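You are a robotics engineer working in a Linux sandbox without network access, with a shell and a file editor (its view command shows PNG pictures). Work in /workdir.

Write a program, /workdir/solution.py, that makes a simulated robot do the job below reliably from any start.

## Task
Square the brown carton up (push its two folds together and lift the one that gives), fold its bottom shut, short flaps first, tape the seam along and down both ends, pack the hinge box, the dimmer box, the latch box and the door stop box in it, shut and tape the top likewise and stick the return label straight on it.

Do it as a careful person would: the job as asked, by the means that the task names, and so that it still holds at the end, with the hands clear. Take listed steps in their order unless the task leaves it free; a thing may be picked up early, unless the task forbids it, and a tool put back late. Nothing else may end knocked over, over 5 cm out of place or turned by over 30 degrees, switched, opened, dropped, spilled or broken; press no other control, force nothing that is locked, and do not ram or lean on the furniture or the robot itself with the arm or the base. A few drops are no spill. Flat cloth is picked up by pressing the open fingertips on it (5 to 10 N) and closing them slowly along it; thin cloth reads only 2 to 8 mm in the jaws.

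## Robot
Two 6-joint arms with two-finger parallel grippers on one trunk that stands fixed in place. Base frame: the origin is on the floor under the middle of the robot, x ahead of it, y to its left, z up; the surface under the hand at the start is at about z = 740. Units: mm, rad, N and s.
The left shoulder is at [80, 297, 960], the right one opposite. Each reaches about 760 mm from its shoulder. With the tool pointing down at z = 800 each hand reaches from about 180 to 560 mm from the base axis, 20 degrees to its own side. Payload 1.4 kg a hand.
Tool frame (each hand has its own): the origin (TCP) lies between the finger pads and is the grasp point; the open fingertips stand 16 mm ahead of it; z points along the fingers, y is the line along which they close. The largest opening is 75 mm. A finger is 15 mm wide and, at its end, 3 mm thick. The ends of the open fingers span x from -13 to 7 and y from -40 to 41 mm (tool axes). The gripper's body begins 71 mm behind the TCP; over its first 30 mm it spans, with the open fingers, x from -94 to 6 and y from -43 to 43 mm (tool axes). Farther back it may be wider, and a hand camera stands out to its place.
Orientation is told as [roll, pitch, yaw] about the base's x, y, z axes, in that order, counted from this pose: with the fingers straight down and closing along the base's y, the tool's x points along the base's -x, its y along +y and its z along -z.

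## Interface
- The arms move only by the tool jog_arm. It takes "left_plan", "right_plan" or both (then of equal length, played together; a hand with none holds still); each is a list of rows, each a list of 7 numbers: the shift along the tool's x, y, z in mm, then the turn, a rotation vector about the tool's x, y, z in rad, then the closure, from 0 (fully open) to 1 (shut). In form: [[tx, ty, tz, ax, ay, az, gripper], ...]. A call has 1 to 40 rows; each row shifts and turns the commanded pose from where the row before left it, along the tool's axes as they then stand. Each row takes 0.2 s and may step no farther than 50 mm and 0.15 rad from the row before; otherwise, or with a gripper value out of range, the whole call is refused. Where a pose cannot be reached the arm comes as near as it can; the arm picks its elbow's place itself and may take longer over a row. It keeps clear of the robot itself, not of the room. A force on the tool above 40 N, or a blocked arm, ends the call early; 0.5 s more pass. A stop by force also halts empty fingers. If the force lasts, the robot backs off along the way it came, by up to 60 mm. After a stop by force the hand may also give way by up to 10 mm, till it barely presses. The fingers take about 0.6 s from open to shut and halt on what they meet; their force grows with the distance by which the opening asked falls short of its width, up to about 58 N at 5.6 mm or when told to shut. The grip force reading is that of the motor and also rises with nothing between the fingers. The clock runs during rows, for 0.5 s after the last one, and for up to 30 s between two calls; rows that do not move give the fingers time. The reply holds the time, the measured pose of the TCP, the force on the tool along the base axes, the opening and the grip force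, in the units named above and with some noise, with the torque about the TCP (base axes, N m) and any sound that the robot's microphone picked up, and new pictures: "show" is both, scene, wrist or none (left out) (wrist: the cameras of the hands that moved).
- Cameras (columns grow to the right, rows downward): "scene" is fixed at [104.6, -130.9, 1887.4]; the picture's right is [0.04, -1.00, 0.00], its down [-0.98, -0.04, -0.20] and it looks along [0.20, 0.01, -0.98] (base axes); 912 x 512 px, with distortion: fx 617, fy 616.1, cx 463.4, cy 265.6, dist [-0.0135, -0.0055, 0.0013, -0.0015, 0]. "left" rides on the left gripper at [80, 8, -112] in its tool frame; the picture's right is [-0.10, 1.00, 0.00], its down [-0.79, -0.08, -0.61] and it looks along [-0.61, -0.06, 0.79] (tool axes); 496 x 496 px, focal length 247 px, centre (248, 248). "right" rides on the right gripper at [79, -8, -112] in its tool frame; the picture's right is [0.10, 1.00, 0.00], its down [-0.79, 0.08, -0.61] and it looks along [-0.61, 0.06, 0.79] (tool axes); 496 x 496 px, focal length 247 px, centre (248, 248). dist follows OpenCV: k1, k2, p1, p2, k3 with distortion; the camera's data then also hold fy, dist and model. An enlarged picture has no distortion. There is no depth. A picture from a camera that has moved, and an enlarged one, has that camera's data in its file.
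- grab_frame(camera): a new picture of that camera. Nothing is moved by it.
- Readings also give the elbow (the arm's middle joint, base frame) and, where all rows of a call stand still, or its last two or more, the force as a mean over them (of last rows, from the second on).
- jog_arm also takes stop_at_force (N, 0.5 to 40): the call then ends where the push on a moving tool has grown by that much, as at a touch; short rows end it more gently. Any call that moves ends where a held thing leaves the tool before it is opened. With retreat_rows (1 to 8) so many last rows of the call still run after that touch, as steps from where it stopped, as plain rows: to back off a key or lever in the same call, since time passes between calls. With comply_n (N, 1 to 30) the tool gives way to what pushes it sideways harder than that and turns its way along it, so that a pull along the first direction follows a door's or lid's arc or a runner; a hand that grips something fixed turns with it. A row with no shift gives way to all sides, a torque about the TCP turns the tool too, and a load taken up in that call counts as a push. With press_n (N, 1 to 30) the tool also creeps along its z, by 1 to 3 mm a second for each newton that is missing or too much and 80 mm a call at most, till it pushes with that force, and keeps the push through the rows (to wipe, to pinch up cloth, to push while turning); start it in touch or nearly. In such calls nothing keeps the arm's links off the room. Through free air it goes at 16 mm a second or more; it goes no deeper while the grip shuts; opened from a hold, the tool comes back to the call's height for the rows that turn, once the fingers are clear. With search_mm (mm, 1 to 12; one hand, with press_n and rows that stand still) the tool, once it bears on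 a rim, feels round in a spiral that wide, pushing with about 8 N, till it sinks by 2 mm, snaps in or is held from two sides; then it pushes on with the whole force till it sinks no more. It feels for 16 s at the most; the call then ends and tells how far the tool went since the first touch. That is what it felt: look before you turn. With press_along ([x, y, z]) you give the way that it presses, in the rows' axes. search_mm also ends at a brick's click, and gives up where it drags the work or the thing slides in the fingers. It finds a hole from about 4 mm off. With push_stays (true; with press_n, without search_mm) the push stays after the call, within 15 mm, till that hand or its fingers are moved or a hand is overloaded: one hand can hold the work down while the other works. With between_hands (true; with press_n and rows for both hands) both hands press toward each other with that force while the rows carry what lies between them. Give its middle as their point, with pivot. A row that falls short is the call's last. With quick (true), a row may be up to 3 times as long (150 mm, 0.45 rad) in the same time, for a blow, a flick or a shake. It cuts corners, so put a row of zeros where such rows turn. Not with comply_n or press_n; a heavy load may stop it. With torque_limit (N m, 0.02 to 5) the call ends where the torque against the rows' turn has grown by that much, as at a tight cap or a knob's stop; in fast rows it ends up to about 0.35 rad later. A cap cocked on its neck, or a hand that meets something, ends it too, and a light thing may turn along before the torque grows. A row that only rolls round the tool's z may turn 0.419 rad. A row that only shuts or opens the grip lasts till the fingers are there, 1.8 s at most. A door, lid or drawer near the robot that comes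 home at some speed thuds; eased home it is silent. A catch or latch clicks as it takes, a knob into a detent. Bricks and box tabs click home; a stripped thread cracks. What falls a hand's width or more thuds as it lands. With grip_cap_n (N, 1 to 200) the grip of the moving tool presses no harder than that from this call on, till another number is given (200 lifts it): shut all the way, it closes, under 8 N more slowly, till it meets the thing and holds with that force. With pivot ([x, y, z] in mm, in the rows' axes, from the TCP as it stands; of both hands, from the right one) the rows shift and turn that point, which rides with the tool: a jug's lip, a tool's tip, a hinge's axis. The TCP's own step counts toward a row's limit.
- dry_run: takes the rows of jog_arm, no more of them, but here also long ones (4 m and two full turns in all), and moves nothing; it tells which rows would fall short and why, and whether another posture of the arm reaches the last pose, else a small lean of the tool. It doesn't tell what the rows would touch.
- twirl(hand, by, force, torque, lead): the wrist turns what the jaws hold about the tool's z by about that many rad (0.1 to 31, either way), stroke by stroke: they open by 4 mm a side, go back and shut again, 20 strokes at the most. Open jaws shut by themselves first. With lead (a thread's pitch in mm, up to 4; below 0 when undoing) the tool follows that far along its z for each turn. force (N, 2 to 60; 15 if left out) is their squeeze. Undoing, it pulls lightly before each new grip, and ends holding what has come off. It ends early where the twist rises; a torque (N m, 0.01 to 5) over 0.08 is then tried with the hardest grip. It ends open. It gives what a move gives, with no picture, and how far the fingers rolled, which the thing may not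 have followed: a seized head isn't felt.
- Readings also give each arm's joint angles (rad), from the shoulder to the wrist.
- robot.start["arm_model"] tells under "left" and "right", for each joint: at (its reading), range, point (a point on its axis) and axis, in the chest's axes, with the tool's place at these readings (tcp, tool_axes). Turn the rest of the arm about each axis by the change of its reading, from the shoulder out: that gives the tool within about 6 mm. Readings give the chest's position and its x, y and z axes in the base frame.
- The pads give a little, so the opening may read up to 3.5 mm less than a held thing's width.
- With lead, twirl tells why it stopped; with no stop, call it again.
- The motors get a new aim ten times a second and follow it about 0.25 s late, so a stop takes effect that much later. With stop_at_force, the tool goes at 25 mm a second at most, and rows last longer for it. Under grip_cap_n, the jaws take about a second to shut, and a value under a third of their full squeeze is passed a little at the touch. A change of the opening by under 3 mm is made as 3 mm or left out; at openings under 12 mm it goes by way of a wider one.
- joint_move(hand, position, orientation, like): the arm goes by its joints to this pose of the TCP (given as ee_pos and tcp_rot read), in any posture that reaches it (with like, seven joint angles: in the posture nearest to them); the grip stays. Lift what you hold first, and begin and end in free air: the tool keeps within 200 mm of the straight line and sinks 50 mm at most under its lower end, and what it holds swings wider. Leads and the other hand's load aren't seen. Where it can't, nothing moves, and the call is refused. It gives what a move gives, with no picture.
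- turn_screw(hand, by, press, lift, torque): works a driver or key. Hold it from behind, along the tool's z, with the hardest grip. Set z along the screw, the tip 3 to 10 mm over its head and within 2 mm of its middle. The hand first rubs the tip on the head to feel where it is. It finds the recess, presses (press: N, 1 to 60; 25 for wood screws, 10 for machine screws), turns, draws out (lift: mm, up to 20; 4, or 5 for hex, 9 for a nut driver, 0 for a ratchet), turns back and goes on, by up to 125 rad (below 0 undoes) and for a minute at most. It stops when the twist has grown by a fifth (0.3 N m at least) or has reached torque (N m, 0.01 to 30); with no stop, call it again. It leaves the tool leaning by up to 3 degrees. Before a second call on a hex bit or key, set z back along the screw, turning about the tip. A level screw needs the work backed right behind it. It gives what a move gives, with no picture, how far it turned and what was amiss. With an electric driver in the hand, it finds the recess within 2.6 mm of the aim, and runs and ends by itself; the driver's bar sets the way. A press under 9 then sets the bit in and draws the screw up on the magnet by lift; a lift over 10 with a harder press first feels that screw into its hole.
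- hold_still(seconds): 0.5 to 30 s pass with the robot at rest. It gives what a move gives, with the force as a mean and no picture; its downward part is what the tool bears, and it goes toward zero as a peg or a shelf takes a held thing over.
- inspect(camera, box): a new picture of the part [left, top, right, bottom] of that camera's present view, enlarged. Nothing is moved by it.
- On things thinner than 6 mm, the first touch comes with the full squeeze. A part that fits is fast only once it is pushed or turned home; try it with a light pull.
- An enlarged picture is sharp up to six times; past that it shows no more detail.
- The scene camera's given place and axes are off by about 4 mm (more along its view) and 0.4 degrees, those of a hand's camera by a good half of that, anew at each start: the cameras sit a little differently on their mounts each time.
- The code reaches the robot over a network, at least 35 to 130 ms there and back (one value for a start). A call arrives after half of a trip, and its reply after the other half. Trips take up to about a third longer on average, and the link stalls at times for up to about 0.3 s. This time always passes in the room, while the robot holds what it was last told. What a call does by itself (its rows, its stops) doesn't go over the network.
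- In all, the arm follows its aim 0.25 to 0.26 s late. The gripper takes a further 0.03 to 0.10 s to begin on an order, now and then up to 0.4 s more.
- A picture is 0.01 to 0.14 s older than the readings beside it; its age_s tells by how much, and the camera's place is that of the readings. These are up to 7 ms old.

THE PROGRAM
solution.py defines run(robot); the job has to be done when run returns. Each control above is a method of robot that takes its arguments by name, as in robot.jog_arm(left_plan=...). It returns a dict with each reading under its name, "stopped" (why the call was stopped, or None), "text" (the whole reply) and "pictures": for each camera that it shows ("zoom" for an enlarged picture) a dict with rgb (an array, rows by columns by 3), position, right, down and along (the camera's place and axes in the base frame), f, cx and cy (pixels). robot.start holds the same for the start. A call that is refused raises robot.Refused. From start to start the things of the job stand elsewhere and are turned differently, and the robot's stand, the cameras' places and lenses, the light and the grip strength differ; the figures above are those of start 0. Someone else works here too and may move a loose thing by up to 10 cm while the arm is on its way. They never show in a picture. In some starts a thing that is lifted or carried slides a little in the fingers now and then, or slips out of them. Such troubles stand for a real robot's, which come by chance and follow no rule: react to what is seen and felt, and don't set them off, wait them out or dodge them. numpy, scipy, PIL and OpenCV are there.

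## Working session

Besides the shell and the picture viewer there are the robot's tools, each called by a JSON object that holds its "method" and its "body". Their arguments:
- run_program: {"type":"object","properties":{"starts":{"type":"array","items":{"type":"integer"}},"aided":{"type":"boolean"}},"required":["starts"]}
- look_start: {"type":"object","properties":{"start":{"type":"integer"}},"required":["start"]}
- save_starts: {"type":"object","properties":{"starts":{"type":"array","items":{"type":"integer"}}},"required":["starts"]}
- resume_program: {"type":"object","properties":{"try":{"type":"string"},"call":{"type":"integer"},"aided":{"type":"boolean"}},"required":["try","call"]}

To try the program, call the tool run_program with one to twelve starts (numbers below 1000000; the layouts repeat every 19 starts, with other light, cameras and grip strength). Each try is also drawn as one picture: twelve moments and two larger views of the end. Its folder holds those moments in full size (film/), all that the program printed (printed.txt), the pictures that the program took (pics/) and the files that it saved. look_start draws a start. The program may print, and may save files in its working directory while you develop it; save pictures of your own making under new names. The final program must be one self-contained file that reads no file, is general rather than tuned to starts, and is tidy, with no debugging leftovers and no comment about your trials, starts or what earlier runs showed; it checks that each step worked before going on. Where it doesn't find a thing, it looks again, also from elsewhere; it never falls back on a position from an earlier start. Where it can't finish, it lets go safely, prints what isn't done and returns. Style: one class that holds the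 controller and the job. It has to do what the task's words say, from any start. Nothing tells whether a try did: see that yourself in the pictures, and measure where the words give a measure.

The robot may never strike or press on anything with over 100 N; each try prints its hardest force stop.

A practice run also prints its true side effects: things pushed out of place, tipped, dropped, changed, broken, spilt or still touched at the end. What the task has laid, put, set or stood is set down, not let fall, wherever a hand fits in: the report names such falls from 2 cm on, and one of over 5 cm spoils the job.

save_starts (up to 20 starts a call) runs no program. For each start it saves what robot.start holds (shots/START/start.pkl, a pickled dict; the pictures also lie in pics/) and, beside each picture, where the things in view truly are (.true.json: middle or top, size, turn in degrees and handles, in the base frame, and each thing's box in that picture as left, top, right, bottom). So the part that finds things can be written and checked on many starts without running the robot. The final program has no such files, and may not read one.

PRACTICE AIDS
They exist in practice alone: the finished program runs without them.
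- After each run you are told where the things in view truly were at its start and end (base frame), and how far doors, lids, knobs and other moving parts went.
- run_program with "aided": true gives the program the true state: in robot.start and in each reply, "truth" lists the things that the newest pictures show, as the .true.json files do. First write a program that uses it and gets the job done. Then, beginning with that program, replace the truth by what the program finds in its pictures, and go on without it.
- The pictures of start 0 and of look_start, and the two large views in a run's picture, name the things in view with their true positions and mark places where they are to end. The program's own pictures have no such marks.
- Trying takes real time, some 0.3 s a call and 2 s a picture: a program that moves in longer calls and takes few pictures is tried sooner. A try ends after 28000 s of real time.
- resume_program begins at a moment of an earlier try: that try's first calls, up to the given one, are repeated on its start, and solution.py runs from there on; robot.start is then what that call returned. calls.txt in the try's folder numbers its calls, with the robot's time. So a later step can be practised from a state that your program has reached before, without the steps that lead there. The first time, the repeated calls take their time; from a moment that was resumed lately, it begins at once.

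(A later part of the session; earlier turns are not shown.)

{"method": "run_program", "body": {"starts": [0,2,5,8,9,7], "aided": true}}

```text
start 0: the program ran to its end; ended at 225 s after 160 calls; force stops 0; side effects: none; picture: runs/076_start0/film.png
truly, at the start (base frame, mm): brown carton middle [248.0, 116.0, 742.0], turned -84.0 degrees; hinge box middle [212.0, 306.0, 754.0], turned -147.0 degrees; brown carton inside top [204.0, 111.0, 828.0], turned -84.0 degrees; dimmer box middle [343.0, 360.0, 759.0], turned -47.0 degrees; latch box middle [533.0, 53.0, 756.0], turned 119.0 degrees; door stop box middle [477.0, 191.0, 757.0], turned -150.0 degrees; return label middle [315.0, -545.0, 815.0], turned -67.0 degrees; brown carton back wall middle [266.0, -53.0, 752.0], turned to 178.0 degrees (shut 90.0, open 0.0); brown carton back top flap middle [359.0, -44.0, 752.0], turned to 0.0 degrees (shut 90.0, open 0.0); brown carton back bottom flap middle [172.0, -63.0, 752.0], turned to 0.0 degrees (shut 90.0, open 0.0); brown carton front top flap middle [341.0, 125.0, 742.0], turned to 0.0 degrees (shut 90.0, open 0.0); brown carton left wall middle [244.0, 151.0, 749.0], turned to 2.0 degrees (shut 90.0, open 0.0); brown carton front bottom flap middle [155.0, 106.0, 742.0], turned to 0.0 degrees (shut 90.0, open 0.0); brown carton left top flap middle [334.0, 160.0, 749.0], turned to 0.0 degrees (shut 90.0, open 0.0); brown carton left bottom flap middle [155.0, 141.0, 749.0], turned to 0.0 degrees (shut 90.0, open 0.0); red tape gun middle [380.0, -359.0, 769.0], turned 3.0 degrees
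truly, at the end (base frame, mm): brown carton middle [451.0, -134.0, 742.0], turned -73.0 degrees; hinge box middle [212.0, 306.0, 754.0], turned -147.0 degrees; dimmer box middle [343.0, 360.0, 759.0], turned -47.0 degrees; latch box middle [479.0, 331.0, 756.0], turned -176.0 degrees; door stop box middle [428.0, 433.0, 757.0], turned -160.0 degrees; return label middle [315.0, -545.0, 815.0], turned -67.0 degrees; brown carton back bottom flap middle [376.0, -210.0, 908.0], turned to 0.3 degrees (shut 90.0, open 0.0); brown carton back wall middle [465.0, -182.0, 908.0], turned to 107.3 degrees (shut 90.0, open 0.0); brown carton right bottom flap middle [408.0, -300.0, 824.0], turned to 1.1 degrees (shut 90.0, open 0.0); brown carton right wall middle [494.0, -274.0, 824.0], turned to 72.7 degrees (shut 90.0, open 0.0); brown carton left bottom flap middle [336.0, -69.0, 825.0], turned to 1.3 degrees (shut 90.0, open 0.0); brown carton back top flap middle [555.0, -154.0, 908.0], turned to -0.2 degrees (shut 90.0, open 0.0); red tape gun middle [380.0, -359.0, 769.0], turned 3.0 degrees; brown carton front bottom flap middle [361.0, -161.0, 742.0], turned to 0.6 degrees (shut 90.0, open 0.0); brown carton left wall middle [422.0, -42.0, 826.0], turned to 72.7 degrees (shut 90.0, open 0.0); brown carton right top flap middle [581.0, -257.0, 822.0], turned to -12.6 degrees (shut 90.0, open 0.0)
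truly, parts that move: brown carton back wall turns from 90 (shut) to 0 (open) degrees: 178 at the start, 45 to 178 on the way, 107.3 at the end; brown carton back top flap turns from 90 (shut) to 0 (open) degrees: 0 at the start, -2.8 to 0.6 on the way, -0.2 at the end; brown carton back bottom flap turns from 90 (shut) to 0 (open) degrees: 0 at the start, -0.3 to 0.3 on the way, 0.3 at the end; brown carton front top flap turns from 90 (shut) to 0 (open) degrees: 0 at the start, 0 to 1.7 on the way, 1.2 at the end; brown carton left wall turns from 90 (shut) to 0 (open) degrees: 2 at the start, 2 to 135 on the way, 72.7 at the end; brown carton front bottom flap turns from 90 (shut) to 0 (open) degrees: 0 at the start, 0 to 1.8 on the way, 0.6 at the end; brown carton left top flap turns from 90 (shut) to 0 (open) degrees: 0 at the start, 0 to 3.7 on the way, 1.2 at the end; brown carton left bottom flap turns from 90 (shut) to 0 (open) degrees: 0 at the start, 0 to 1.3 on the way, 1.3 at the end
 carton #123 (372,40,6) sq78 sc-20 err(139,113,-30,-15) (0,0,0,1) (1,-28,-2,1) BAD186
While squaring the carton up, the carton is not to be seen.
 carton #137 (372,40,6) sq78 sc-7 err(136,162,-28,-22) (0,0,0,0) (1,-15,-2,1) BAD170
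While squaring the carton up, the carton is not to be seen.
 carton #151 (372,40,6) sq78 sc-8 err(127,161,-27,-22) (0,0,0,2) (1,-15,-2,1) BAD169
While squaring the carton up, the carton is not to be seen.
DONE sq #160

start 2: the program ran to its end; ended at 304 s after 202 calls; force stops 0; side effects: returns left bottom is still touched; returns back top is still touched; returns right top is still touched; picture: runs/076_start2/film.png
truly, at the start (base frame, mm): hinge box middle [350.0, 395.0, 754.0], turned 94.0 degrees; brown carton inside top [479.0, 269.0, 828.0], turned -93.0 degrees; dimmer box middle [431.0, 543.0, 759.0], turned 0.0 degrees; latch box middle [686.0, 470.0, 756.0], turned -144.0 degrees; door stop box middle [557.0, 471.0, 757.0], turned -9.0 degrees; return label middle [524.0, -342.0, 815.0], turned -77.0 degrees; brown carton left bottom flap middle [436.0, 307.0, 749.0], turned to 0.0 degrees (shut 90.0, open 0.0); brown carton right bottom flap middle [424.0, 67.0, 745.0], turned to -0.0 degrees (shut 90.0, open 0.0); brown carton back bottom flap middle [421.0, 102.0, 752.0], turned to 0.0 degrees (shut 90.0, open 0.0); brown carton front bottom flap middle [430.0, 272.0, 742.0], turned to 0.0 degrees (shut 90.0, open 0.0); brown carton left wall middle [526.0, 302.0, 749.0], turned to 2.0 degrees (shut 90.0, open 0.0); brown carton right wall middle [513.0, 62.0, 745.0], turned to 2.0 degrees (shut 90.0, open 0.0); brown carton back wall middle [515.0, 97.0, 752.0], turned to 178.0 degrees (shut 90.0, open 0.0); red tape gun middle [519.0, -145.0, 769.0], turned 7.0 degrees; brown carton left top flap middle [615.0, 297.0, 749.0], turned to 0.0 degrees (shut 90.0, open 0.0); brown carton right top flap middle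 [603.0, 58.0, 745.0], turned to -0.0 degrees (shut 90.0, open 0.0)
truly, at the end (base frame, mm): brown carton middle [380.0, -169.0, 844.0], turned -64.0 degrees; hinge box middle [339.0, 395.0, 754.0], turned 84.0 degrees; dimmer box middle [431.0, 543.0, 759.0], turned 0.0 degrees; latch box middle [686.0, 470.0, 756.0], turned -144.0 degrees; door stop box middle [557.0, 471.0, 757.0], turned -9.0 degrees; return label middle [524.0, -342.0, 815.0], turned -77.0 degrees; brown carton back wall middle [260.0, -202.0, 965.0], turned to 80.2 degrees (shut 90.0, open 0.0); brown carton back top flap middle [317.0, -179.0, 1036.0], turned to -7.1 degrees (shut 90.0, open 0.0); brown carton right wall middle [373.0, -295.0, 899.0], turned to 99.8 degrees (shut 90.0, open 0.0); brown carton right top flap middle [434.0, -290.0, 961.0], turned to -25.4 degrees (shut 90.0, open 0.0); brown carton back bottom flap middle [199.0, -228.0, 898.0], turned to -1.4 degrees (shut 90.0, open 0.0); brown carton right bottom flap middle [315.0, -319.0, 834.0], turned to 0.1 degrees (shut 90.0, open 0.0); brown carton front top flap middle [440.0, -144.0, 912.0], turned to 1.1 degrees (shut 90.0, open 0.0); brown carton left top flap middle [325.0, -53.0, 975.0], turned to 1.3 degrees (shut 90.0, open 0.0); brown carton left wall middle [267.0, -76.0, 911.0], turned to 99.8 degrees (shut 90.0, open 0.0); brown carton front bottom flap middle [320.0, -195.0, 777.0], turned to 0.4 degrees (shut 90.0, open 0.0)
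truly, parts that move: brown carton left bottom flap turns from 90 (shut) to 0 (open) degrees: 0 at the start, 0 to 0.1 on the way, 0.1 at the end; brown carton right bottom flap turns from 90 (shut) to 0 (open) degrees: -0 at the start, -0 to 0.1 on the way, 0.1 at the end; brown carton back bottom flap turns from 90 (shut) to 0 (open) degrees: 0 at the start, -1.4 to 0 on the way, -1.4 at the end; brown carton front bottom flap turns from 90 (shut) to 0 (open) degrees: 0 at the start, 0 to 0.4 on the way, 0.4 at the end; brown carton left wall turns from 90 (shut) to 0 (open) degrees: 2 at the start, 2 to 135 on the way, 99.8 at the end; brown carton right wall turns from 90 (shut) to 0 (open) degrees: 2 at the start, 2 to 135 on the way, 99.8 at the end; brown carton back wall turns from 90 (shut) to 0 (open) degrees: 178 at the start, 45 to 178 on the way, 80.2 at the end; brown carton left top flap turns from 90 (shut) to 0 (open) degrees: 0 at the start, 0 to 2.7 on the way, 1.3 at the end
  [52] the folds did not give
While squaring the carton up, the folds did not give.
  [83] the folds did not give
While squaring the carton up, the folds did not give.
  [114] the folds did not give
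While squaring the carton up, the folds did not give.
  [145] the folds did not give
While squaring the carton up, the folds did not give.
 carton #202 (484,104,-3) sq78 sc-18 err(297,189,-32,-22) (0,0,-1,0) (1,-25,-7,1) BAD169
While squaring the carton up, the carton is not to be seen.
FAILED in sq #202 Failed('squaring the carton up did not succeed') [('repeat', 1247)]

start 5: the program ran to its end; ended at 213 s after 141 calls; force stops 0; side effects: returns back bottom is still touched; picture: runs/076_start5/film.png
truly, at the start (base frame, mm): hinge box middle [397.0, 406.0, 754.0], turned 146.0 degrees; brown carton inside top [430.0, 221.0, 828.0], turned -101.0 degrees; dimmer box middle [590.0, 495.0, 759.0], turned -67.0 degrees; latch box middle [759.0, 445.0, 756.0], turned 168.0 degrees; door stop box middle [674.0, 348.0, 757.0], turned 130.0 degrees; return label middle [531.0, -358.0, 815.0], turned -101.0 degrees; brown carton back bottom flap middle [350.0, 64.0, 752.0], turned to 0.0 degrees (shut 90.0, open 0.0); brown carton back wall middle [442.0, 46.0, 752.0], turned to 178.0 degrees (shut 90.0, open 0.0); brown carton left bottom flap middle [392.0, 264.0, 749.0], turned to 0.0 degrees (shut 90.0, open 0.0); brown carton front bottom flap middle [382.0, 230.0, 742.0], turned to 0.0 degrees (shut 90.0, open 0.0); brown carton back top flap middle [534.0, 28.0, 752.0], turned to 0.0 degrees (shut 90.0, open 0.0); brown carton left wall middle [481.0, 247.0, 749.0], turned to 2.0 degrees (shut 90.0, open 0.0); red tape gun middle [512.0, -191.0, 769.0], turned -2.0 degrees; brown carton front top flap middle [566.0, 195.0, 742.0], turned to 0.0 degrees (shut 90.0, open 0.0); brown carton left top flap middle [569.0, 230.0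, 749.0], turned to 0.0 degrees (shut 90.0, open 0.0)
truly, at the end (base frame, mm): brown carton middle [366.0, -139.0, 785.0], turned -57.0 degrees; hinge box middle [397.0, 406.0, 754.0], turned 146.0 degrees; dimmer box middle [590.0, 495.0, 759.0], turned -67.0 degrees; latch box middle [759.0, 445.0, 756.0], turned 168.0 degrees; door stop box middle [674.0, 348.0, 757.0], turned 130.0 degrees; return label middle [531.0, -358.0, 815.0], turned -101.0 degrees; brown carton back wall middle [309.0, -170.0, 946.0], turned to 111.6 degrees (shut 90.0, open 0.0); brown carton right wall middle [399.0, -247.0, 916.0], turned to 68.4 degrees (shut 90.0, open 0.0); brown carton back top flap middle [372.0, -110.0, 981.0], turned to -1.0 degrees (shut 90.0, open 0.0); brown carton back bottom flap middle [247.0, -231.0, 911.0], turned to 2.1 degrees (shut 90.0, open 0.0); brown carton right top flap middle [465.0, -196.0, 949.0], turned to -11.6 degrees (shut 90.0, open 0.0); brown carton right bottom flap middle [339.0, -305.0, 883.0], turned to -0.0 degrees (shut 90.0, open 0.0); brown carton front top flap middle [429.0, -78.0, 820.0], turned to 0.8 degrees (shut 90.0, open 0.0); brown carton left wall middle [276.0, -62.0, 816.0], turned to 68.4 degrees (shut 90.0, open 0.0); brown carton left top flap middle [337.0, -5.0, 848.0], turned to 1.2 degrees (shut 90.0, open 0.0); brown carton left bottom flap middle [217.0, -121.0, 783.0], turned to 1.3 degrees (shut 90.0, open 0.0)
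truly, parts that move: brown carton back bottom flap turns from 90 (shut) to 0 (open) degrees: 0 at the start, 0 to 2.5 on the way, 2.1 at the end; brown carton back wall turns from 90 (shut) to 0 (open) degrees: 178 at the start, 45 to 178 on the way, 111.6 at the end; brown carton left bottom flap turns from 90 (shut) to 0 (open) degrees: 0 at the start, 0 to 1.3 on the way, 1.3 at the end; brown carton front bottom flap turns from 90 (shut) to 0 (open) degrees: 0 at the start, 0 to 0.9 on the way, 0.9 at the end; brown carton back top flap turns from 90 (shut) to 0 (open) degrees: 0 at the start, -4.4 to 0 on the way, -1 at the end; brown carton left wall turns from 90 (shut) to 0 (open) degrees: 2 at the start, 2 to 135 on the way, 68.4 at the end; brown carton front top flap turns from 90 (shut) to 0 (open) degrees: 0 at the start, -0.1 to 0.9 on the way, 0.8 at the end; brown carton left top flap turns from 90 (shut) to 0 (open) degrees: 0 at the start, 0 to 3.2 on the way, 1.2 at the end
 carton #77 (443,67,-10) sq78 sc-11 err(206,117,-40,-7) (0,0,0,0) (1,-25,-4,1) BAD150
While squaring the carton up, the carton is not to be seen.
 carton #93 (443,67,-10) sq78 sc-8 err(216,107,-42,6) (0,0,2,0) (1,-12,-1,1) BAD148
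While squaring the carton up, the carton is not to be seen.
 carton #109 (443,67,-10) sq78 sc-5 err(213,93,-45,9) (0,0,2,1) (0,-12,-1,1) BAD134
While squaring the carton up, the carton is not to be seen.
 carton #125 (443,67,-10) sq78 sc-4 err(213,91,-45,9) (0,0,2,1) (0,-12,-1,1) BAD131
While squaring the carton up, the carton is not to be seen.
 carton #141 (443,67,-10) sq78 sc-3 err(214,88,-45,10) (0,0,2,1) (0,-12,-1,1) BAD130
While squaring the carton up, the carton is not to be seen.
FAILED in sq #141 Failed('squaring the carton up did not succeed') [('repeat', 1247)]

start 8: the program ran to its end; ended at 207 s after 151 calls; force stops 0; side effects: none; picture: runs/076_start8/film.png
truly, at the start (base frame, mm): brown carton middle [353.0, 120.0, 742.0], turned -89.0 degrees; hinge box middle [352.0, 436.0, 754.0], turned -103.0 degrees; brown carton inside top [308.0, 119.0, 828.0], turned -89.0 degrees; dimmer box middle [543.0, 418.0, 759.0], turned -9.0 degrees; latch box middle [405.0, 316.0, 756.0], turned 115.0 degrees; door stop box middle [550.0, 297.0, 757.0], turned -1.0 degrees; return label middle [464.0, -403.0, 815.0], turned -89.0 degrees; brown carton back bottom flap middle [262.0, -52.0, 752.0], turned to 0.0 degrees (shut 90.0, open 0.0); brown carton back wall middle [356.0, -50.0, 752.0], turned to 178.0 degrees (shut 90.0, open 0.0); brown carton front bottom flap middle [259.0, 118.0, 742.0], turned to 0.0 degrees (shut 90.0, open 0.0); brown carton left bottom flap middle [262.0, 153.0, 749.0], turned to 0.0 degrees (shut 90.0, open 0.0); brown carton back top flap middle [450.0, -48.0, 752.0], turned to 0.0 degrees (shut 90.0, open 0.0); brown carton left wall middle [352.0, 155.0, 749.0], turned to 2.0 degrees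 (shut 90.0, open 0.0); brown carton front top flap middle [447.0, 122.0, 742.0], turned to 0.0 degrees (shut 90.0, open 0.0); brown carton left top flap middle [442.0, 157.0, 749.0], turned to 0.0 degrees (shut 90.0, open 0.0); red tape gun middle [379.0, -271.0, 769.0], turned 3.0 degrees
truly, at the end (base frame, mm): brown carton middle [344.0, -137.0, 779.0], turned -14.0 degrees; brown carton inside top [335.0, -156.0, 875.0], turned -14.0 degrees; dimmer box middle [543.0, 418.0, 759.0], turned -9.0 degrees; latch box middle [405.0, 316.0, 756.0], turned 115.0 degrees; door stop box middle [550.0, 297.0, 757.0], turned -1.0 degrees; return label middle [464.0, -403.0, 815.0], turned -89.0 degrees; brown carton back bottom flap middle [358.0, -189.0, 970.0], turned to -0.9 degrees (shut 90.0, open 0.0); brown carton back wall middle [381.0, -102.0, 945.0], turned to 101.6 degrees (shut 90.0, open 0.0); brown carton left bottom flap middle [223.0, -173.0, 881.0], turned to 1.4 degrees (shut 90.0, open 0.0); brown carton right bottom flap middle [459.0, -234.0, 890.0], turned to -1.0 degrees (shut 90.0, open 0.0); brown carton front bottom flap middle [321.0, -225.0, 804.0], turned to 1.2 degrees (shut 90.0, open 0.0); brown carton left wall middle [245.0, -89.0, 858.0], turned to 78.4 degrees (shut 90.0, open 0.0); brown carton right wall middle [481.0, -150.0, 867.0], turned to 78.4 degrees (shut 90.0, open 0.0); brown carton back top flap middle [405.0, -14.0, 921.0], turned to 0.0 degrees (shut 90.0, open 0.0); red tape gun middle [379.0, -272.0, 769.0], turned 5.0 degrees; brown carton left top flap middle [267.0, -5.0, 835.0], turned to 0.0 degrees (shut 90.0, open 0.0)
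truly, parts that move: brown carton back bottom flap turns from 90 (shut) to 0 (open) degrees: 0 at the start, -0.9 to 1.7 on the way, -0.9 at the end; brown carton back wall turns from 90 (shut) to 0 (open) degrees: 178 at the start, 45 to 178 on the way, 101.6 at the end; brown carton front bottom flap turns from 90 (shut) to 0 (open) degrees: 0 at the start, 0 to 1.2 on the way, 1.2 at the end; brown carton left bottom flap turns from 90 (shut) to 0 (open) degrees: 0 at the start, 0 to 6.4 on the way, 1.4 at the end; brown carton back top flap turns from 90 (shut) to 0 (open) degrees: 0 at the start, 0 to 0 on the way, 0 at the end; brown carton left wall turns from 90 (shut) to 0 (open) degrees: 2 at the start, 2 to 135 on the way, 78.4 at the end; brown carton front top flap turns from 90 (shut) to 0 (open) degrees: 0 at the start, 0 to 0.3 on the way, 0.3 at the end; brown carton left top flap turns from 90 (shut) to 0 (open) degrees: 0 at the start, 0 to 0 on the way, 0 at the end
 carton #79 (356,40,1) sq78 sc-13 err(173,-15,-71,-1) (2,-6,-1,1) (0,0,0,0) BAD152
While squaring the carton up, the carton is not to be seen.
  !! room left -0.9 call 81
 carton #97 (356,40,1) sq78 sc21 err(150,25,-75,0) (1,-1,-1,1) (0,0,0,0) BAD63
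While squaring the carton up, the carton is not to be seen.
  !! room left -0.8 call 99
 carton #115 (356,40,1) sq78 sc22 err(150,25,-75,0) (1,-1,-1,1) (0,0,0,0) BAD63
While squaring the carton up, the carton is not to be seen.
  !! room left -1.3 call 117
 carton #133 (356,40,1) sq78 sc23 err(150,25,-75,0) (1,-1,-1,1) (0,0,0,0) BAD63
While squaring the carton up, the carton is not to be seen.
  !! room left -0.7 call 135
 carton #151 (356,40,1) sq78 sc23 err(150,25,-75,0) (1,-1,-1,1) (0,0,0,0) BAD63
While squaring the carton up, the carton is not to be seen.
FAILED in sq #151 Failed('squaring the carton up did not succeed') [('repeat', 1247)]

start 9: the program ran to its end; ended at 270 s after 185 calls; force stops 0; side effects: none; picture: runs/076_start9/film.png
truly, at the start (base frame, mm): brown carton middle [420.0, 145.0, 742.0], turned -73.0 degrees; hinge box middle [354.0, 449.0, 754.0], turned -154.0 degrees; brown carton inside top [378.0, 132.0, 828.0], turned -73.0 degrees; dimmer box middle [634.0, 457.0, 759.0], turned -34.0 degrees; latch box middle [480.0, 370.0, 756.0], turned -67.0 degrees; door stop box middle [673.0, 332.0, 757.0], turned -54.0 degrees; return label middle [523.0, -398.0, 815.0], turned -73.0 degrees; brown carton back bottom flap middle [380.0, -45.0, 752.0], turned to 0.0 degrees (shut 90.0, open 0.0); brown carton right bottom flap middle [393.0, -77.0, 745.0], turned to -0.0 degrees (shut 90.0, open 0.0); brown carton left bottom flap middle [324.0, 153.0, 749.0], turned to 0.0 degrees (shut 90.0, open 0.0); brown carton left wall middle [410.0, 179.0, 749.0], turned to 2.0 degrees (shut 90.0, open 0.0); brown carton front bottom flap middle [330.0, 118.0, 742.0], turned to 0.0 degrees (shut 90.0, open 0.0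); brown carton back wall middle [469.0, -18.0, 752.0], turned to 178.0 degrees (shut 90.0, open 0.0); brown carton right wall middle [480.0, -51.0, 745.0], turned to 2.0 degrees (shut 90.0, open 0.0); brown carton left top flap middle [496.0, 205.0, 749.0], turned to 0.0 degrees (shut 90.0, open 0.0); brown carton front top flap middle [510.0, 172.0, 742.0], turned to 0.0 degrees (shut 90.0, open 0.0)
truly, at the end (base frame, mm): brown carton middle [419.0, 158.0, 742.0], turned -80.0 degrees; hinge box middle [354.0, 449.0, 754.0], turned -154.0 degrees; brown carton inside top [375.0, 150.0, 829.0], turned -80.0 degrees; dimmer box middle [634.0, 457.0, 759.0], turned -34.0 degrees; latch box middle [480.0, 370.0, 756.0], turned -67.0 degrees; door stop box middle [673.0, 332.0, 757.0], turned -54.0 degrees; return label middle [523.0, -398.0, 815.0], turned -73.0 degrees; brown carton left bottom flap middle [324.0, 177.0, 748.0], turned to 0.3 degrees (shut 90.0, open 0.0); brown carton left wall middle [413.0, 193.0, 749.0], turned to 2.0 degrees (shut 90.0, open 0.0); brown carton front bottom flap middle [326.0, 142.0, 742.0], turned to -0.0 degrees (shut 90.0, open 0.0); brown carton right bottom flap middle [365.0, -59.0, 745.0], turned to 0.2 degrees (shut 90.0, open 0.0); brown carton left top flap middle [501.0, 208.0, 749.0], turned to 0.0 degrees (shut 90.0, open 0.0); brown carton back bottom flap middle [356.0, -25.0, 752.0], turned to 0.0 degrees (shut 90.0, open 0.0); brown carton front top flap middle [511.0, 174.0, 742.0], turned to 0.3 degrees (shut 90.0, open 0.0); brown carton right wall middle [454.0, -44.0, 745.0], turned to 2.0 degrees (shut 90.0, open 0.0); brown carton back wall middle [448.0, -9.0, 752.0], turned to 178.0 degrees (shut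 90.0, open 0.0)
truly, parts that move: brown carton back bottom flap turns from 90 (shut) to 0 (open) degrees: 0 at the start, 0 to 0 on the way, 0 at the end; brown carton right bottom flap turns from 90 (shut) to 0 (open) degrees: -0 at the start, -0 to 0.3 on the way, 0.2 at the end; brown carton left bottom flap turns from 90 (shut) to 0 (open) degrees: 0 at the start, 0 to 0.6 on the way, 0.3 at the end; brown carton left wall turns from 90 (shut) to 0 (open) degrees: 2 at the start, 2 to 2.1 on the way, 2 at the end; brown carton front bottom flap turns from 90 (shut) to 0 (open) degrees: 0 at the start, -0.4 to 0 on the way, -0 at the end; brown carton back wall turns from 90 (shut) to 0 (open) degrees: 178 at the start, 177.9 to 178 on the way, 178 at the end; brown carton right wall turns from 90 (shut) to 0 (open) degrees: 2 at the start, 2 to 2.1 on the way, 2 at the end; brown carton left top flap turns from 90 (shut) to 0 (open) degrees: 0 at the start, 0 to 0 on the way, 0 at the end
  [53] the folds did not give
While squaring the carton up, the folds did not give.
  [83] the folds did not give
While squaring the carton up, the folds did not give.
  [115] the folds did not give
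While squaring the carton up, the folds did not give.
  [146] the folds did not give
While squaring the carton up, the folds did not give.
  [177] the folds did not give
While squaring the carton up, the folds did not give.
FAILED in sq #185 Failed('squaring the carton up did not succeed') [('repeat', 1247)]

start 7: the program ran to its end; ended at 265 s after 183 calls; force stops 0; side effects: none; picture: runs/076_start7/film.png
truly, at the start (base frame, mm): brown carton middle [448.0, 107.0, 742.0], turned -96.0 degrees; hinge box middle [356.0, 306.0, 754.0], turned 56.0 degrees; brown carton inside top [404.0, 112.0, 828.0], turned -96.0 degrees; dimmer box middle [448.0, 328.0, 759.0], turned -98.0 degrees; latch box middle [352.0, 422.0, 756.0], turned 41.0 degrees; door stop box middle [656.0, 370.0, 757.0], turned 70.0 degrees; return label middle [494.0, -426.0, 815.0], turned -96.0 degrees; brown carton back bottom flap middle [337.0, -52.0, 752.0], turned to 0.0 degrees (shut 90.0, open 0.0); brown carton right bottom flap middle [338.0, -88.0, 745.0], turned to -0.0 degrees (shut 90.0, open 0.0); brown carton front bottom flap middle [355.0, 117.0, 742.0], turned to 0.0 degrees (shut 90.0, open 0.0); brown carton back wall middle [431.0, -62.0, 752.0], turned to 178.0 degrees (shut 90.0, open 0.0); brown carton right wall middle [427.0, -97.0, 745.0], turned to 2.0 degrees (shut 90.0, open 0.0); brown carton left bottom flap middle [363.0, 151.0, 749.0], turned to 0.0 degrees (shut 90.0, open 0.0); brown carton left wall middle [452.0, 142.0, 749.0], turned to 2.0 degrees (shut 90.0, open 0.0); brown carton back top flap middle [524.0, -72.0, 752.0], turned to 0.0 degrees (shut 90.0, open 0.0); brown carton left top flap middle [541.0,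 133.0, 749.0], turned to 0.0 degrees (shut 90.0, open 0.0)
truly, at the end (base frame, mm): brown carton middle [433.0, 10.0, 742.0], turned -98.0 degrees; hinge box middle [476.0, 474.0, 754.0], turned 23.0 degrees; dimmer box middle [533.0, 392.0, 759.0], turned -169.0 degrees; latch box middle [352.0, 422.0, 756.0], turned 41.0 degrees; door stop box middle [656.0, 370.0, 757.0], turned 70.0 degrees; return label middle [494.0, -426.0, 815.0], turned -96.0 degrees; brown carton left bottom flap middle [357.0, 120.0, 826.0], turned to 1.3 degrees (shut 90.0, open 0.0); brown carton right bottom flap middle [325.0, -122.0, 825.0], turned to -1.4 degrees (shut 90.0, open 0.0); brown carton right wall middle [415.0, -133.0, 825.0], turned to 74.7 degrees (shut 90.0, open 0.0); red tape gun middle [426.0, -284.0, 769.0], turned -4.0 degrees; brown carton left wall middle [447.0, 109.0, 826.0], turned to 74.7 degrees (shut 90.0, open 0.0); brown carton right top flap middle [504.0, -145.0, 825.0], turned to -0.0 degrees (shut 90.0, open 0.0); brown carton back bottom flap middle [335.0, -22.0, 909.0], turned to -0.0 degrees (shut 90.0, open 0.0); brown carton back wall middle [428.0, -34.0, 909.0], turned to 105.3 degrees (shut 90.0, open 0.0); brown carton left top flap middle [536.0, 97.0, 826.0], turned to 0.0 degrees (shut 90.0, open 0.0); label feeder middle [519.0, -428.0, 777.0], turned -96.0 degrees
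truly, parts that move: brown carton back bottom flap turns from 90 (shut) to 0 (open) degrees: 0 at the start, -1 to 0.2 on the way, -0 at the end; brown carton right bottom flap turns from 90 (shut) to 0 (open) degrees: -0 at the start, -2.7 to 1.5 on the way, -1.4 at the end; brown carton front bottom flap turns from 90 (shut) to 0 (open) degrees: 0 at the start, -0.4 to 0.6 on the way, 0.4 at the end; brown carton back wall turns from 90 (shut) to 0 (open) degrees: 178 at the start, 45 to 178 on the way, 105.3 at the end; brown carton right wall turns from 90 (shut) to 0 (open) degrees: 2 at the start, 2 to 135 on the way, 74.7 at the end; brown carton left bottom flap turns from 90 (shut) to 0 (open) degrees: 0 at the start, 0 to 3.9 on the way, 1.3 at the end; brown carton left wall turns from 90 (shut) to 0 (open) degrees: 2 at the start, 2 to 135 on the way, 74.7 at the end; brown carton back top flap turns from 90 (shut) to 0 (open) degrees: 0 at the start, 0 to 0 on the way, 0 at the end
  [53] the folds did not give
While squaring the carton up, the folds did not give.
  [83] the folds did not give
While squaring the carton up, the folds did not give.
DONE sq #183
```

```bash
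cd /workdir && for r in 5 9; do echo == $r; grep -E ' (press|open|bend|TROUBLE|styles)' runs/076_start$r/notes.txt | head -$((r==5?25:14)) | sed -E 's/  +/ /g; s/ P\(0,0,0\)//g; s/np.float64//g' | cut -c1-130; done;  for r in 2 7; do echo == $r; grep -E ' (press|open|bend|TROUBLE|styles)' runs/076_start$r/notes.txt | head -11 | sed -E 's/  +/ /g; s/ P\(0,0,0\)//g; s/np.float64//g' | cut -c1-130; done
```

```text
== 5
#29 styles {'left': ((60, 25, 28), 15.0), 'right': ((60, 35, 18), (8.26445558530159))} |l e(1,1,-1) w75 |r e(0,-1,1) w75
#38 press 2.0 [0 1] 410.3 |l e(1,8,7) P(0,0,-1) w0 |r e(0,0,2) w40
#39 press 2.0 [8 1] 387.2 |l e(-1,0,8) P(-1,-8,-1) w0 |r e(4,15,8) P(1,8,0) w40
#40 press 4.0 [8] 387.4 |l e(-1,-3,4) P(-1,-8,0) w0 |r e(1,12,1) P(1,8,0) w40
#41 press 4.0 [8] 387.2 |l e(3,-4,3) P(-1,-8,0) w0 |r e(2,12,2) P(1,8,0) w40
#42 press 10 [8] 387.6 |l e(3,-4,3) P(-1,-8,0) w0 |r e(-2,11,-2) P(1,8,-1) w40
#43 press 10 [15] 381.5 |l e(1,-7,4) P(-3,-15,0) w0 |r e(-4,14,-2) P(3,15,-1) w41
#44 press 13 [20] 376.8 |l e(0,-10,4) P(-4,-20,0) w0 |r e(-3,15,-2) P(4,20,-2) w41
#45 open 18 377.9 |l e(0,-8,1) P(-3,-16,0) w0 |r e(1,11,1) P(3,16,-2) w41
#46 open 24 378.5 |l e(0,-6,1) P(-2,-11,0) w0 |r e(2,8,-1) P(3,12,-3) w41
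#47 open 31 375.8 |l e(0,2,1) P(-2,-8,0) w0 |r e(2,13,1) P(2,9,-2) w40
#48 open 38 373.7 |l e(2,7,1) P(-1,-6,0) w0 |r e(-3,12,-4) P(2,7,-2) w40
#49 open 46 368.9 |l e(2,6,1) P(-1,-6,-1) w0 |r e(-4,4,-6) P(1,5,-1) w40
#50 open 55 358.9 |l e(3,7,1) P(-1,-5,-1) w0 |r e(-1,-1,-2) P(0,3,0) w40
#51 open 64 346.2 |l e(4,9,2) P(-1,-5,-1) w0 |r e(2,-4,1) P(0,2,0) w40
#52 open 73 329.0 |l e(5,8,1) P(0,-6,-2) w0 |r e(2,-3,2) P(0,2,0) w40
#53 open 82 311.1 |l e(6,10,2) P(0,-7,-2) w0 |r e(2,-1,2) P(0,2,-1) w40
#54 open 91 296.3 |l e(9,13,2) P(0,-6,-2) w0 |r e(2,-3,3) P(0,1,-2) w40
#55 open 100 262.5 |l e(4,1,2) P(0,-6,-2) w0 |r e(1,3,6) P(-1,1,-2) w40
#58 bend 108 |l e(1,-1,0) w75 |r e(2,5,8) P(0,1,-4) w40
#59 bend 116 |l e(1,-1,0) w75 |r e(4,8,10) P(0,0,-4) w40
#60 bend 124 |l e(1,-1,0) w75 |r e(6,11,13) P(1,0,-4) w40
#61 bend 131 |l e(1,-1,0) w75 |r e(6,14,16) P(0,-1,-4) w40
#62 bend 136 |l e(1,-1,0) w75 |r e(3,6,4) P(0,-1,-4) w40
#63 bend 137 |l e(1,-1,0) w75 |r e(3,4,6) P(0,-1,-5) w40
== 9
#29 styles {'left': ((-68, 10, 10), (7.075558947231997)), 'right': ((-68, 35, 24), 15.0)} |l e(-1,2,-1) w75 |r e(-1,-2,1) w75
#40 press 2 [0 1] 408.1 |l e(-1,8,4) P(0,0,-1) w0 |r e(0,-1,0) w40
#41 press 2 [8 1] 391.6 |l e(0,6,4) P(2,-8,-1) w0 |r e(-7,12,1) P(-2,8,0) w40
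#42 press 4 [8] 391.2 |l e(1,0,1) P(2,-8,0) w0 |r e(-7,6,-4) P(-2,8,0) w41
#43 press 4 [8] 391.2 |l e(5,-2,1) P(2,-8,0) w0 |r e(-6,3,-4) P(-2,8,0) w41
#44 press 10 [8] 391.4 |l e(5,-3,1) P(2,-8,0) w0 |r e(-6,1,-5) P(-2,8,-1) w41
#45 press 10 [15] 386.4 |l e(7,-4,2) P(4,-14,0) w0 |r e(-8,3,-4) P(-4,14,-1) w41
#46 press 13 [20] 382.9 |l e(9,-5,2) P(6,-19,0) w0 |r e(-8,4,-5) P(-6,19,-2) w42
#47 open 18 386.2 |l e(8,-4,1) P(5,-15,0) w0 |r e(-8,-1,-7) P(-5,15,-2) w41
#48 open 24 389.2 |l e(5,-2,1) P(3,-11,0) w0 |r e(0,-2,-3) P(-3,12,-1) w41
#49 open 31 391.1 |l e(1,2,0) P(2,-8,1) w0 |r e(3,-2,1) P(-3,9,0) w41
#50 press 10 [7] 392.4 |l e(3,-2,0) P(2,-7,0) w0 |r e(-4,2,1) P(-2,7,0) w41
#51 press 2 [5 1] 393.5 |l e(2,-1,5) P(1,-5,-1) w0 |r e(-4,3,1) P(-1,5,0) w40
#52 press 2 [0 1] 400.2 |l e(1,0,4) P(0,0,-1) w0 |r e(0,-1,0) w40
== 2
#29 styles {'left': ((60, 25, 28), (10.184402107137625)), 'right': ((60, 35, 18), (11.638005122189501))} |l e(0,4,1) w75 |r e(1,-3
#39 press 2 [0 1] 409.3 |l e(1,8,5) P(0,0,-1) w0 |r e(2,-1,2) w40
#40 press 2 [8 1] 385.1 |l e(0,-1,5) P(0,-8,-1) w0 |r e(0,14,6) P(0,8,0) w41
#41 press 4 [8] 385.2 |l e(0,-2,1) P(0,-8,0) w0 |r e(-2,12,0) P(0,8,0) w41
#42 press 4 [8] 385.7 |l e(1,-3,0) P(0,-8,0) w0 |r e(-2,11,0) P(0,8,0) w40
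#43 press 10 [8] 386.1 |l e(1,-3,0) P(0,-8,0) w0 |r e(-6,9,-8) P(0,8,-1) w40
#44 press 10 [15] 379.0 |l e(0,-8,0) P(-1,-15,0) w0 |r e(-8,11,-6) P(1,15,-1) w41
#45 press 13 [20] 374.1 |l e(0,-11,1) P(-1,-20,0) w0 |r e(-12,12,-14) P(1,20,-2) w42
#46 open 18 378.9 |l e(0,-10,-1) P(-1,-16,0) w0 |r e(-11,7,-14) P(1,16,-2) w41
#47 open 24 382.7 |l e(-1,-5,-1) P(-1,-11,0) w0 |r e(1,4,-3) P(1,12,-1) w41
#48 open 31 385.7 |l e(-1,4,-1) P(-1,-8,1) w0 |r e(6,6,5) P(0,9,0) w41
== 7
#29 styles {'left': ((-76, -15, 10), (6.534254131201074)), 'right': ((-76, 22, 24), 15.0)} |l e(2,2,1) w75 |r e(-2,-1,1) w75
#40 press 2.0 [0 1] 407.1 |l e(1,8,9) P(0,0,-1) w0 |r e(-1,-1,1) w40
#41 press 2.0 [8 1] 392.3 |l e(1,3,9) P(-1,-8,-1) w0 |r e(1,8,4) P(1,8,0) w41
#42 press 4.0 [8] 392.1 |l e(0,1,5) P(-1,-8,0) w0 |r e(-3,7,1) P(1,8,0) w41
#43 press 4.0 [8] 392.2 |l e(-2,1,5) P(-1,-8,0) w0 |r e(-3,6,1) P(1,8,0) w41
#44 press 10 [8] 392.3 |l e(-2,1,5) P(-1,-8,0) w0 |r e(-3,5,-1) P(1,8,-1) w41
#45 press 10 [15] 388.5 |l e(-1,-2,5) P(-1,-15,0) w0 |r e(-3,6,1) P(1,15,-1) w41
#46 press 13 [20] 385.1 |l e(-1,-4,5) P(-2,-20,0) w0 |r e(-3,6,-1) P(2,20,-2) w41
#47 open 18 388.1 |l e(0,-3,4) P(-1,-16,0) w0 |r e(-4,3,-2) P(1,16,-2) w41
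#48 open 24 389.9 |l e(0,-2,4) P(-1,-12,-1) w0 |r e(-5,-1,-4) P(1,12,-2) w41
#49 open 31 391.7 |l e(0,3,4) P(-1,-9,-2) w0 |r e(-3,-4,-4) P(1,9,-1) w41
```

View /workdir/runs/076_start5/film.png

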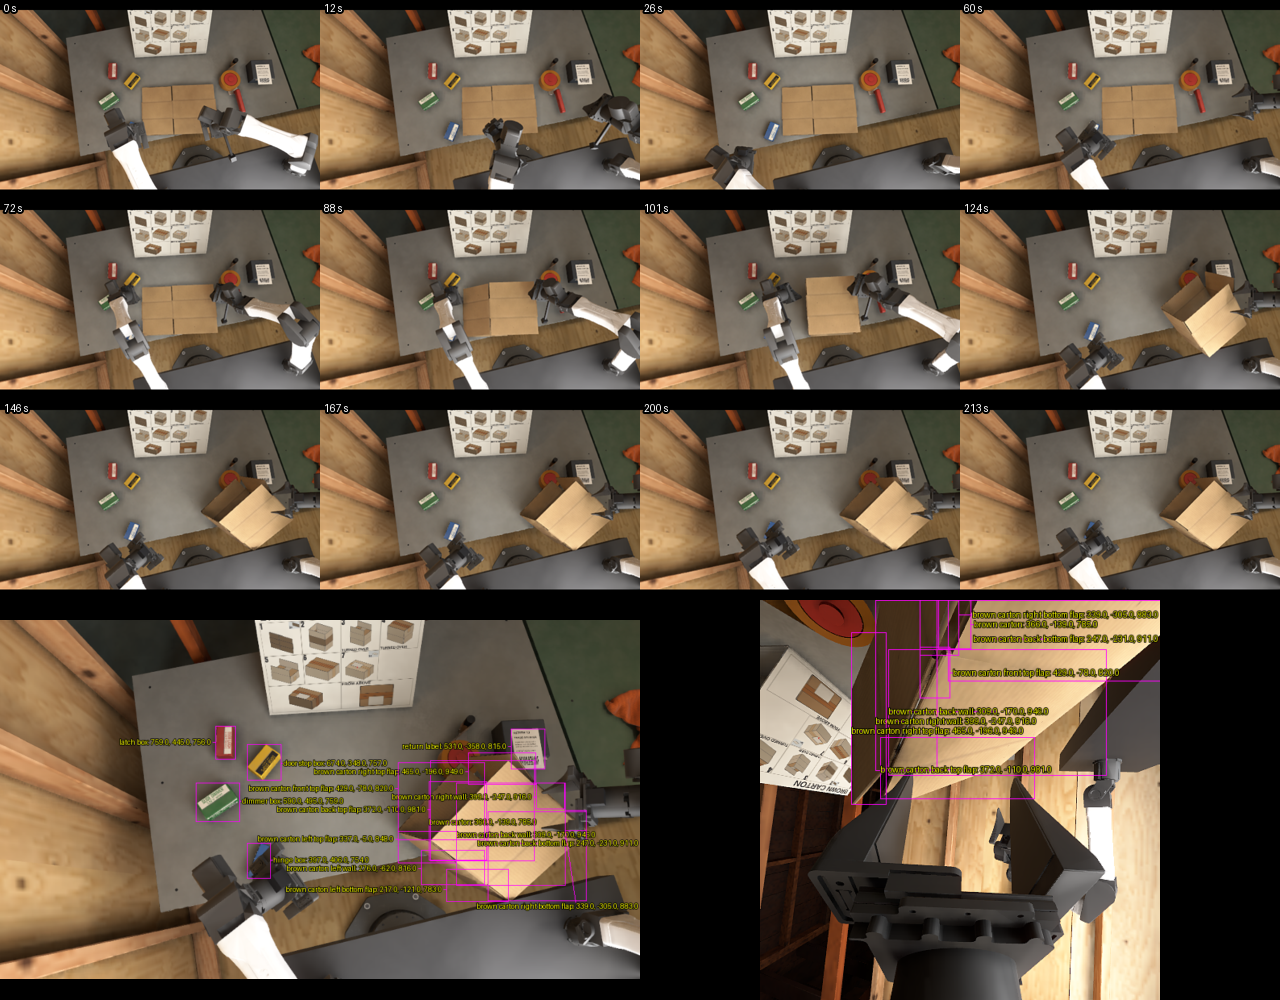

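```bash
cd /workdir && ls runs/070_start*/ | head -30 | tr '\n' ' '; ls -d runs/06* runs/07[012]* | tr '\n' ' '; ls /workdir; git log --oneline 2>/dev/null | head; for d in runs/06[0-9]_* runs/07[0-4]_*; do if grep -q ' open 31' $d/notes.txt 2>/dev/null; then echo -n "$(basename $d) "; grep -E 'styles| press 2(.0)? 8| open 31' $d/notes.txt | head -4 | sed -E 's/np.float64\([-0-9.]+\)//g; s/\|.*//; s/#[0-9]+//; s/styles//; s/[ ]+/ /g' | tr '\n' ' '; echo; fi; done
```

```text
calls.txt film film.png k.txt log.txt printed.txt solution.py runs/060_start8 runs/061_start8 runs/062_start8 runs/063_start8 runs/064_start8 runs/065_start8 runs/066_start8 runs/067_start8 runs/068_start8 runs/069_start8 runs/070_start8 runs/071_start1 runs/071_start3 runs/071_start8 runs/072_start0 runs/072_start2 runs/072_start4 runs/072_start5 runs/072_start6 runs/072_start7 dev
pics
runs
shots
solution.py
src
start0
060_start8  {'left': ((-20, 25, 28), ), 'right': ((-20, 35, 12), )}   press 2 8 396.0   press 2 8 396.0   open 31 384.6  
061_start8  {'left': ((-20, 25, 28), ), 'right': ((-20, 35, 12), )}   press 2 8 395.9   press 2 8 395.8   open 31 384.1  
062_start8  {'left': ((-20, 25, 28), ), 'right': ((-20, 35, 12), )}   press 2 8 396.5   press 2 8 396.4   open 31 383.8  
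071_start1  {'left': ((0, 25, 28), ), 'right': ((0, 48, 12), )}   press 2 8 401.4   press 2 8 401.3   open 31 388.2  
071_start3  {'left': ((0, 25, 28), 15.0), 'right': ((0, 48, 12), )}   press 2 8 391.9   press 2 8 392.0   open 31 380.8  
071_start8  {'left': ((0, 40, 28), ), 'right': ((0, 48, 12), )}   press 2 8 396.8   press 2 8 396.3   open 31 384.4  
072_start2  {'left': ((0, 25, 28), ), 'right': ((0, 35, 20), )}   press 2 8 391.8   press 2 8 392.0   open 31 391.5  
072_start4  {'left': ((0, 25, 28), 15.0), 'right': ((0, 35, 12), )}   press 2 8 402.3   press 2 8 402.4   open 31 387.7  
072_start5  {'left': ((0, 25, 28), 15.0), 'right': ((0, 35, 20), 15.0)}   press 2 8 393.7   press 2 8 393.5   open 31 383.0  
072_start6  {'left': ((0, 25, 18), ), 'right': ((0, 35, 20), )}   press 2 8 399.7   press 2 8 399.7   open 31 389.8  
072_start7  {'left': ((0, 25, 18), ), 'right': ((0, 35, 12), )}   press 2 8 394.8   press 2 8 394.7   open 31 384.6  
074_start0  {'left': ((38, -15, 10), ), 'right': ((38, 8, 24), 15.0)}   press 2 8 397.3   press 2 8 396.1   open 31 393.2  
074_start14  {'left': ((0, 10, 28), ), 'right': ((0, 22, 12), )}   press 2 8 394.5   press 2 8 394.3   open 31 394.8  
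074_start2  {'left': ((0, 25, 28), ), 'right': ((0, 35, 24), )}   press 2 8 391.8   press 2 8 391.4   open 31 392.0  
074_start5  {'left': ((0, 25, 28), 15.0), 'right': ((0, 35, 24), 15.0)}   press 2 8 393.7   press 2 8 393.7   open 31 394.2  
074_start6  {'left': ((0, 25, 28), ), 'right': ((0, 35, 24), 15.0)}   press 2 8 400.3   press 2 8 400.6   open 31 398.9  
074_start9  {'left': ((-38, 25, 10), ), 'right': ((-38, 48, 18), )}   press 2 8 395.6   press 2 8 395.2   open 31 395.1  
```

```bash
cd /workdir && sed -n '/# ---- squaring up/,/# ---- turning the carton/p' runs/072_start4/solution.py | sed -n '3,18p;40,75p' | cut -c1-190; grep -E ' (open)' runs/072_start4/notes.txt | head -11 | sed -E 's/  +/ /g; s/ P\(0,0,0\)//g; s/np.float64//g' | cut -c1-130
```

```text
    @staticmethod
    def fold_at(hand, square):
        """Where a hand's fold lies, from the carton's spot."""
        return vec(0, 116, np.interp(square, (20, 45), (-1.6, 2))) if hand == "left" else vec(0, -118 - 166 * cos(square), 166 * sin(square) - 1.2)

    def on_fold(self, hand, spot, square, along, pitch, lean, shift=(0, 0, 0), force=(0, 0, 0)):
        """The corner of the shut fingertips on a fold."""
        side = SIDE[hand]
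        if hand == "left":
            lean += np.interp(square, (50, 100), (0, 50 - lean))
        R = spot.R @ rx(-side * lean) @ ry(-pitch) @ DOWN
        self.point[hand] = vec(7, -3 * side, 16)
        point = spot(self.fold_at(hand, square) + (along, 0, 0) + shift)
        return Pose(point - R @ self.point[hand], R).pushing(spot.R @ vec(force), point)

    def opening_spots(self):
        def styles(along):
            found = {}
            for hand, pitches, leans in (("left", (25, 10, 40, 0, -15), (28, 18)), ("right", (35, 22, 48, 8), (20, 12, 30))):
                found[hand] = self.best(product([along], pitches, leans), lambda o, beat: self.rate(hand, way(hand, *o), blocks, 0, beat=beat), 7)
            return found

        style = self.best(map(styles, (0, -20, 20, -38, 38)), lambda found, _: min(found[h][1] for h in HANDS), 7)[0]
        self.note("styles", str(style))
        self.need(min(style[h][1] for h in HANDS) > -3, "there is no room at the carton's folds")
        style = {h: style[h][0] for h in HANDS}
        spot = self.approach_carton(**{h: (way(h, *style[h])[0], 0) for h in HANDS}).spot
        self.guesses = [self.carton.moved(slid(2 * square), square) for square in (20, 45, 70)]
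        trim = self.settle(**{h: way(h, *style[h])[1] + lift * UP * (h == "right") for h in HANDS})

        def squeeze(place, square, force, shift=0.0):
            toward = unit(self.fold_at("left", square) - self.fold_at("right", square))
            return {"left": self.on_fold("left", place, square, *style["left"], force=(0, -force * toward[1], -0.7 * (square < 30))),
                    "right": self.on_fold("right", place, square, *style["right"], (0, 0, shift), force * toward)}

        def span():
            return norm(self.at("left")(self.point["left"]) - self.at("right")(self.point["right"]))

        pushes = (spot, 2, 0), (spot, 2, 8), (begin, 2, 8), (begin, 10, 8), (begin, 10, 16), (begin, 13, 19)
        for place, square, force in pushes if first < 15 else ((spot, first, 0), (spot, first, 3)):
            self.move(**{h: goal + trim[h] for h, goal in squeeze(place, square, force, lift).items()}, speed=35, rest=2)
            self.note("press", square, force, span())
            self.need(span() > norm(self.fold_at("left", square) - self.fold_at("right", square)) - 25, "a finger slipped off its fold")
        for square in (a for a in (18, 24, 31, 38, 46, 55, 64, 73, 82, 91, 100) if a > first):
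            arm = 240 * 170 * sin(square) / norm(self.fold_at("left", square) - self.fold_at("right", square))
            self.firm(**squeeze(slid(square), square, min(16.0, 520 / arm)), cap=4, speed=30,
                      free={"left": UP, **({"right": spot.R[:, 1]} if square < 35 else {})})
            self.note("open", square, span())
            self.on_track("left", "right", within=30)
        self.ease()

        def press(square, moment, out=0.0):
#45 open 18 394.1 |l e(1,1,1) P(1,-16,-1) w0 |r e(-3,1,-6) P(-1,16,-2) w0
#46 open 24 391.9 |l e(1,3,0) P(1,-12,-1) w0 |r e(1,2,0) P(-1,12,-1) w0
#47 open 31 387.7 |l e(1,6,-1) P(1,-10,0) w0 |r e(3,5,4) P(-1,9,-1) w0
#48 open 38 382.3 |l e(1,7,-1) P(1,-9,0) w0 |r e(2,4,3) P(-1,7,-1) w0
#49 open 46 372.6 |l e(-1,1,-2) P(1,-8,0) w0 |r e(6,0,5) P(-1,6,-1) w0
#50 open 55 357.4 |l e(-2,1,-2) P(1,-7,0) w0 |r e(5,3,7) P(-1,5,-2) w0
#51 open 64 316.7 |l e(-1,-13,4) P(2,-7,0) w0 |r e(-11,7,-6) P(-2,4,-2) w0
#52 open 73 306.2 |l e(-5,-6,0) P(1,-4,0) w0 |r e(-13,5,-13) P(-1,3,-2) w0
#53 open 82 298.5 |l e(-2,-2,-1) P(1,-3,0) w0 |r e(-5,1,-6) P(0,1,0) w0
#54 open 91 284.2 |l e(1,2,-1) P(1,-3,0) w0 |r e(-1,-1,-3) P(0,1,0) w0
#55 open 100 267.7 |l e(0,0,-2) P(1,-3,0) w0 |r e(2,-5,4) w0
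```

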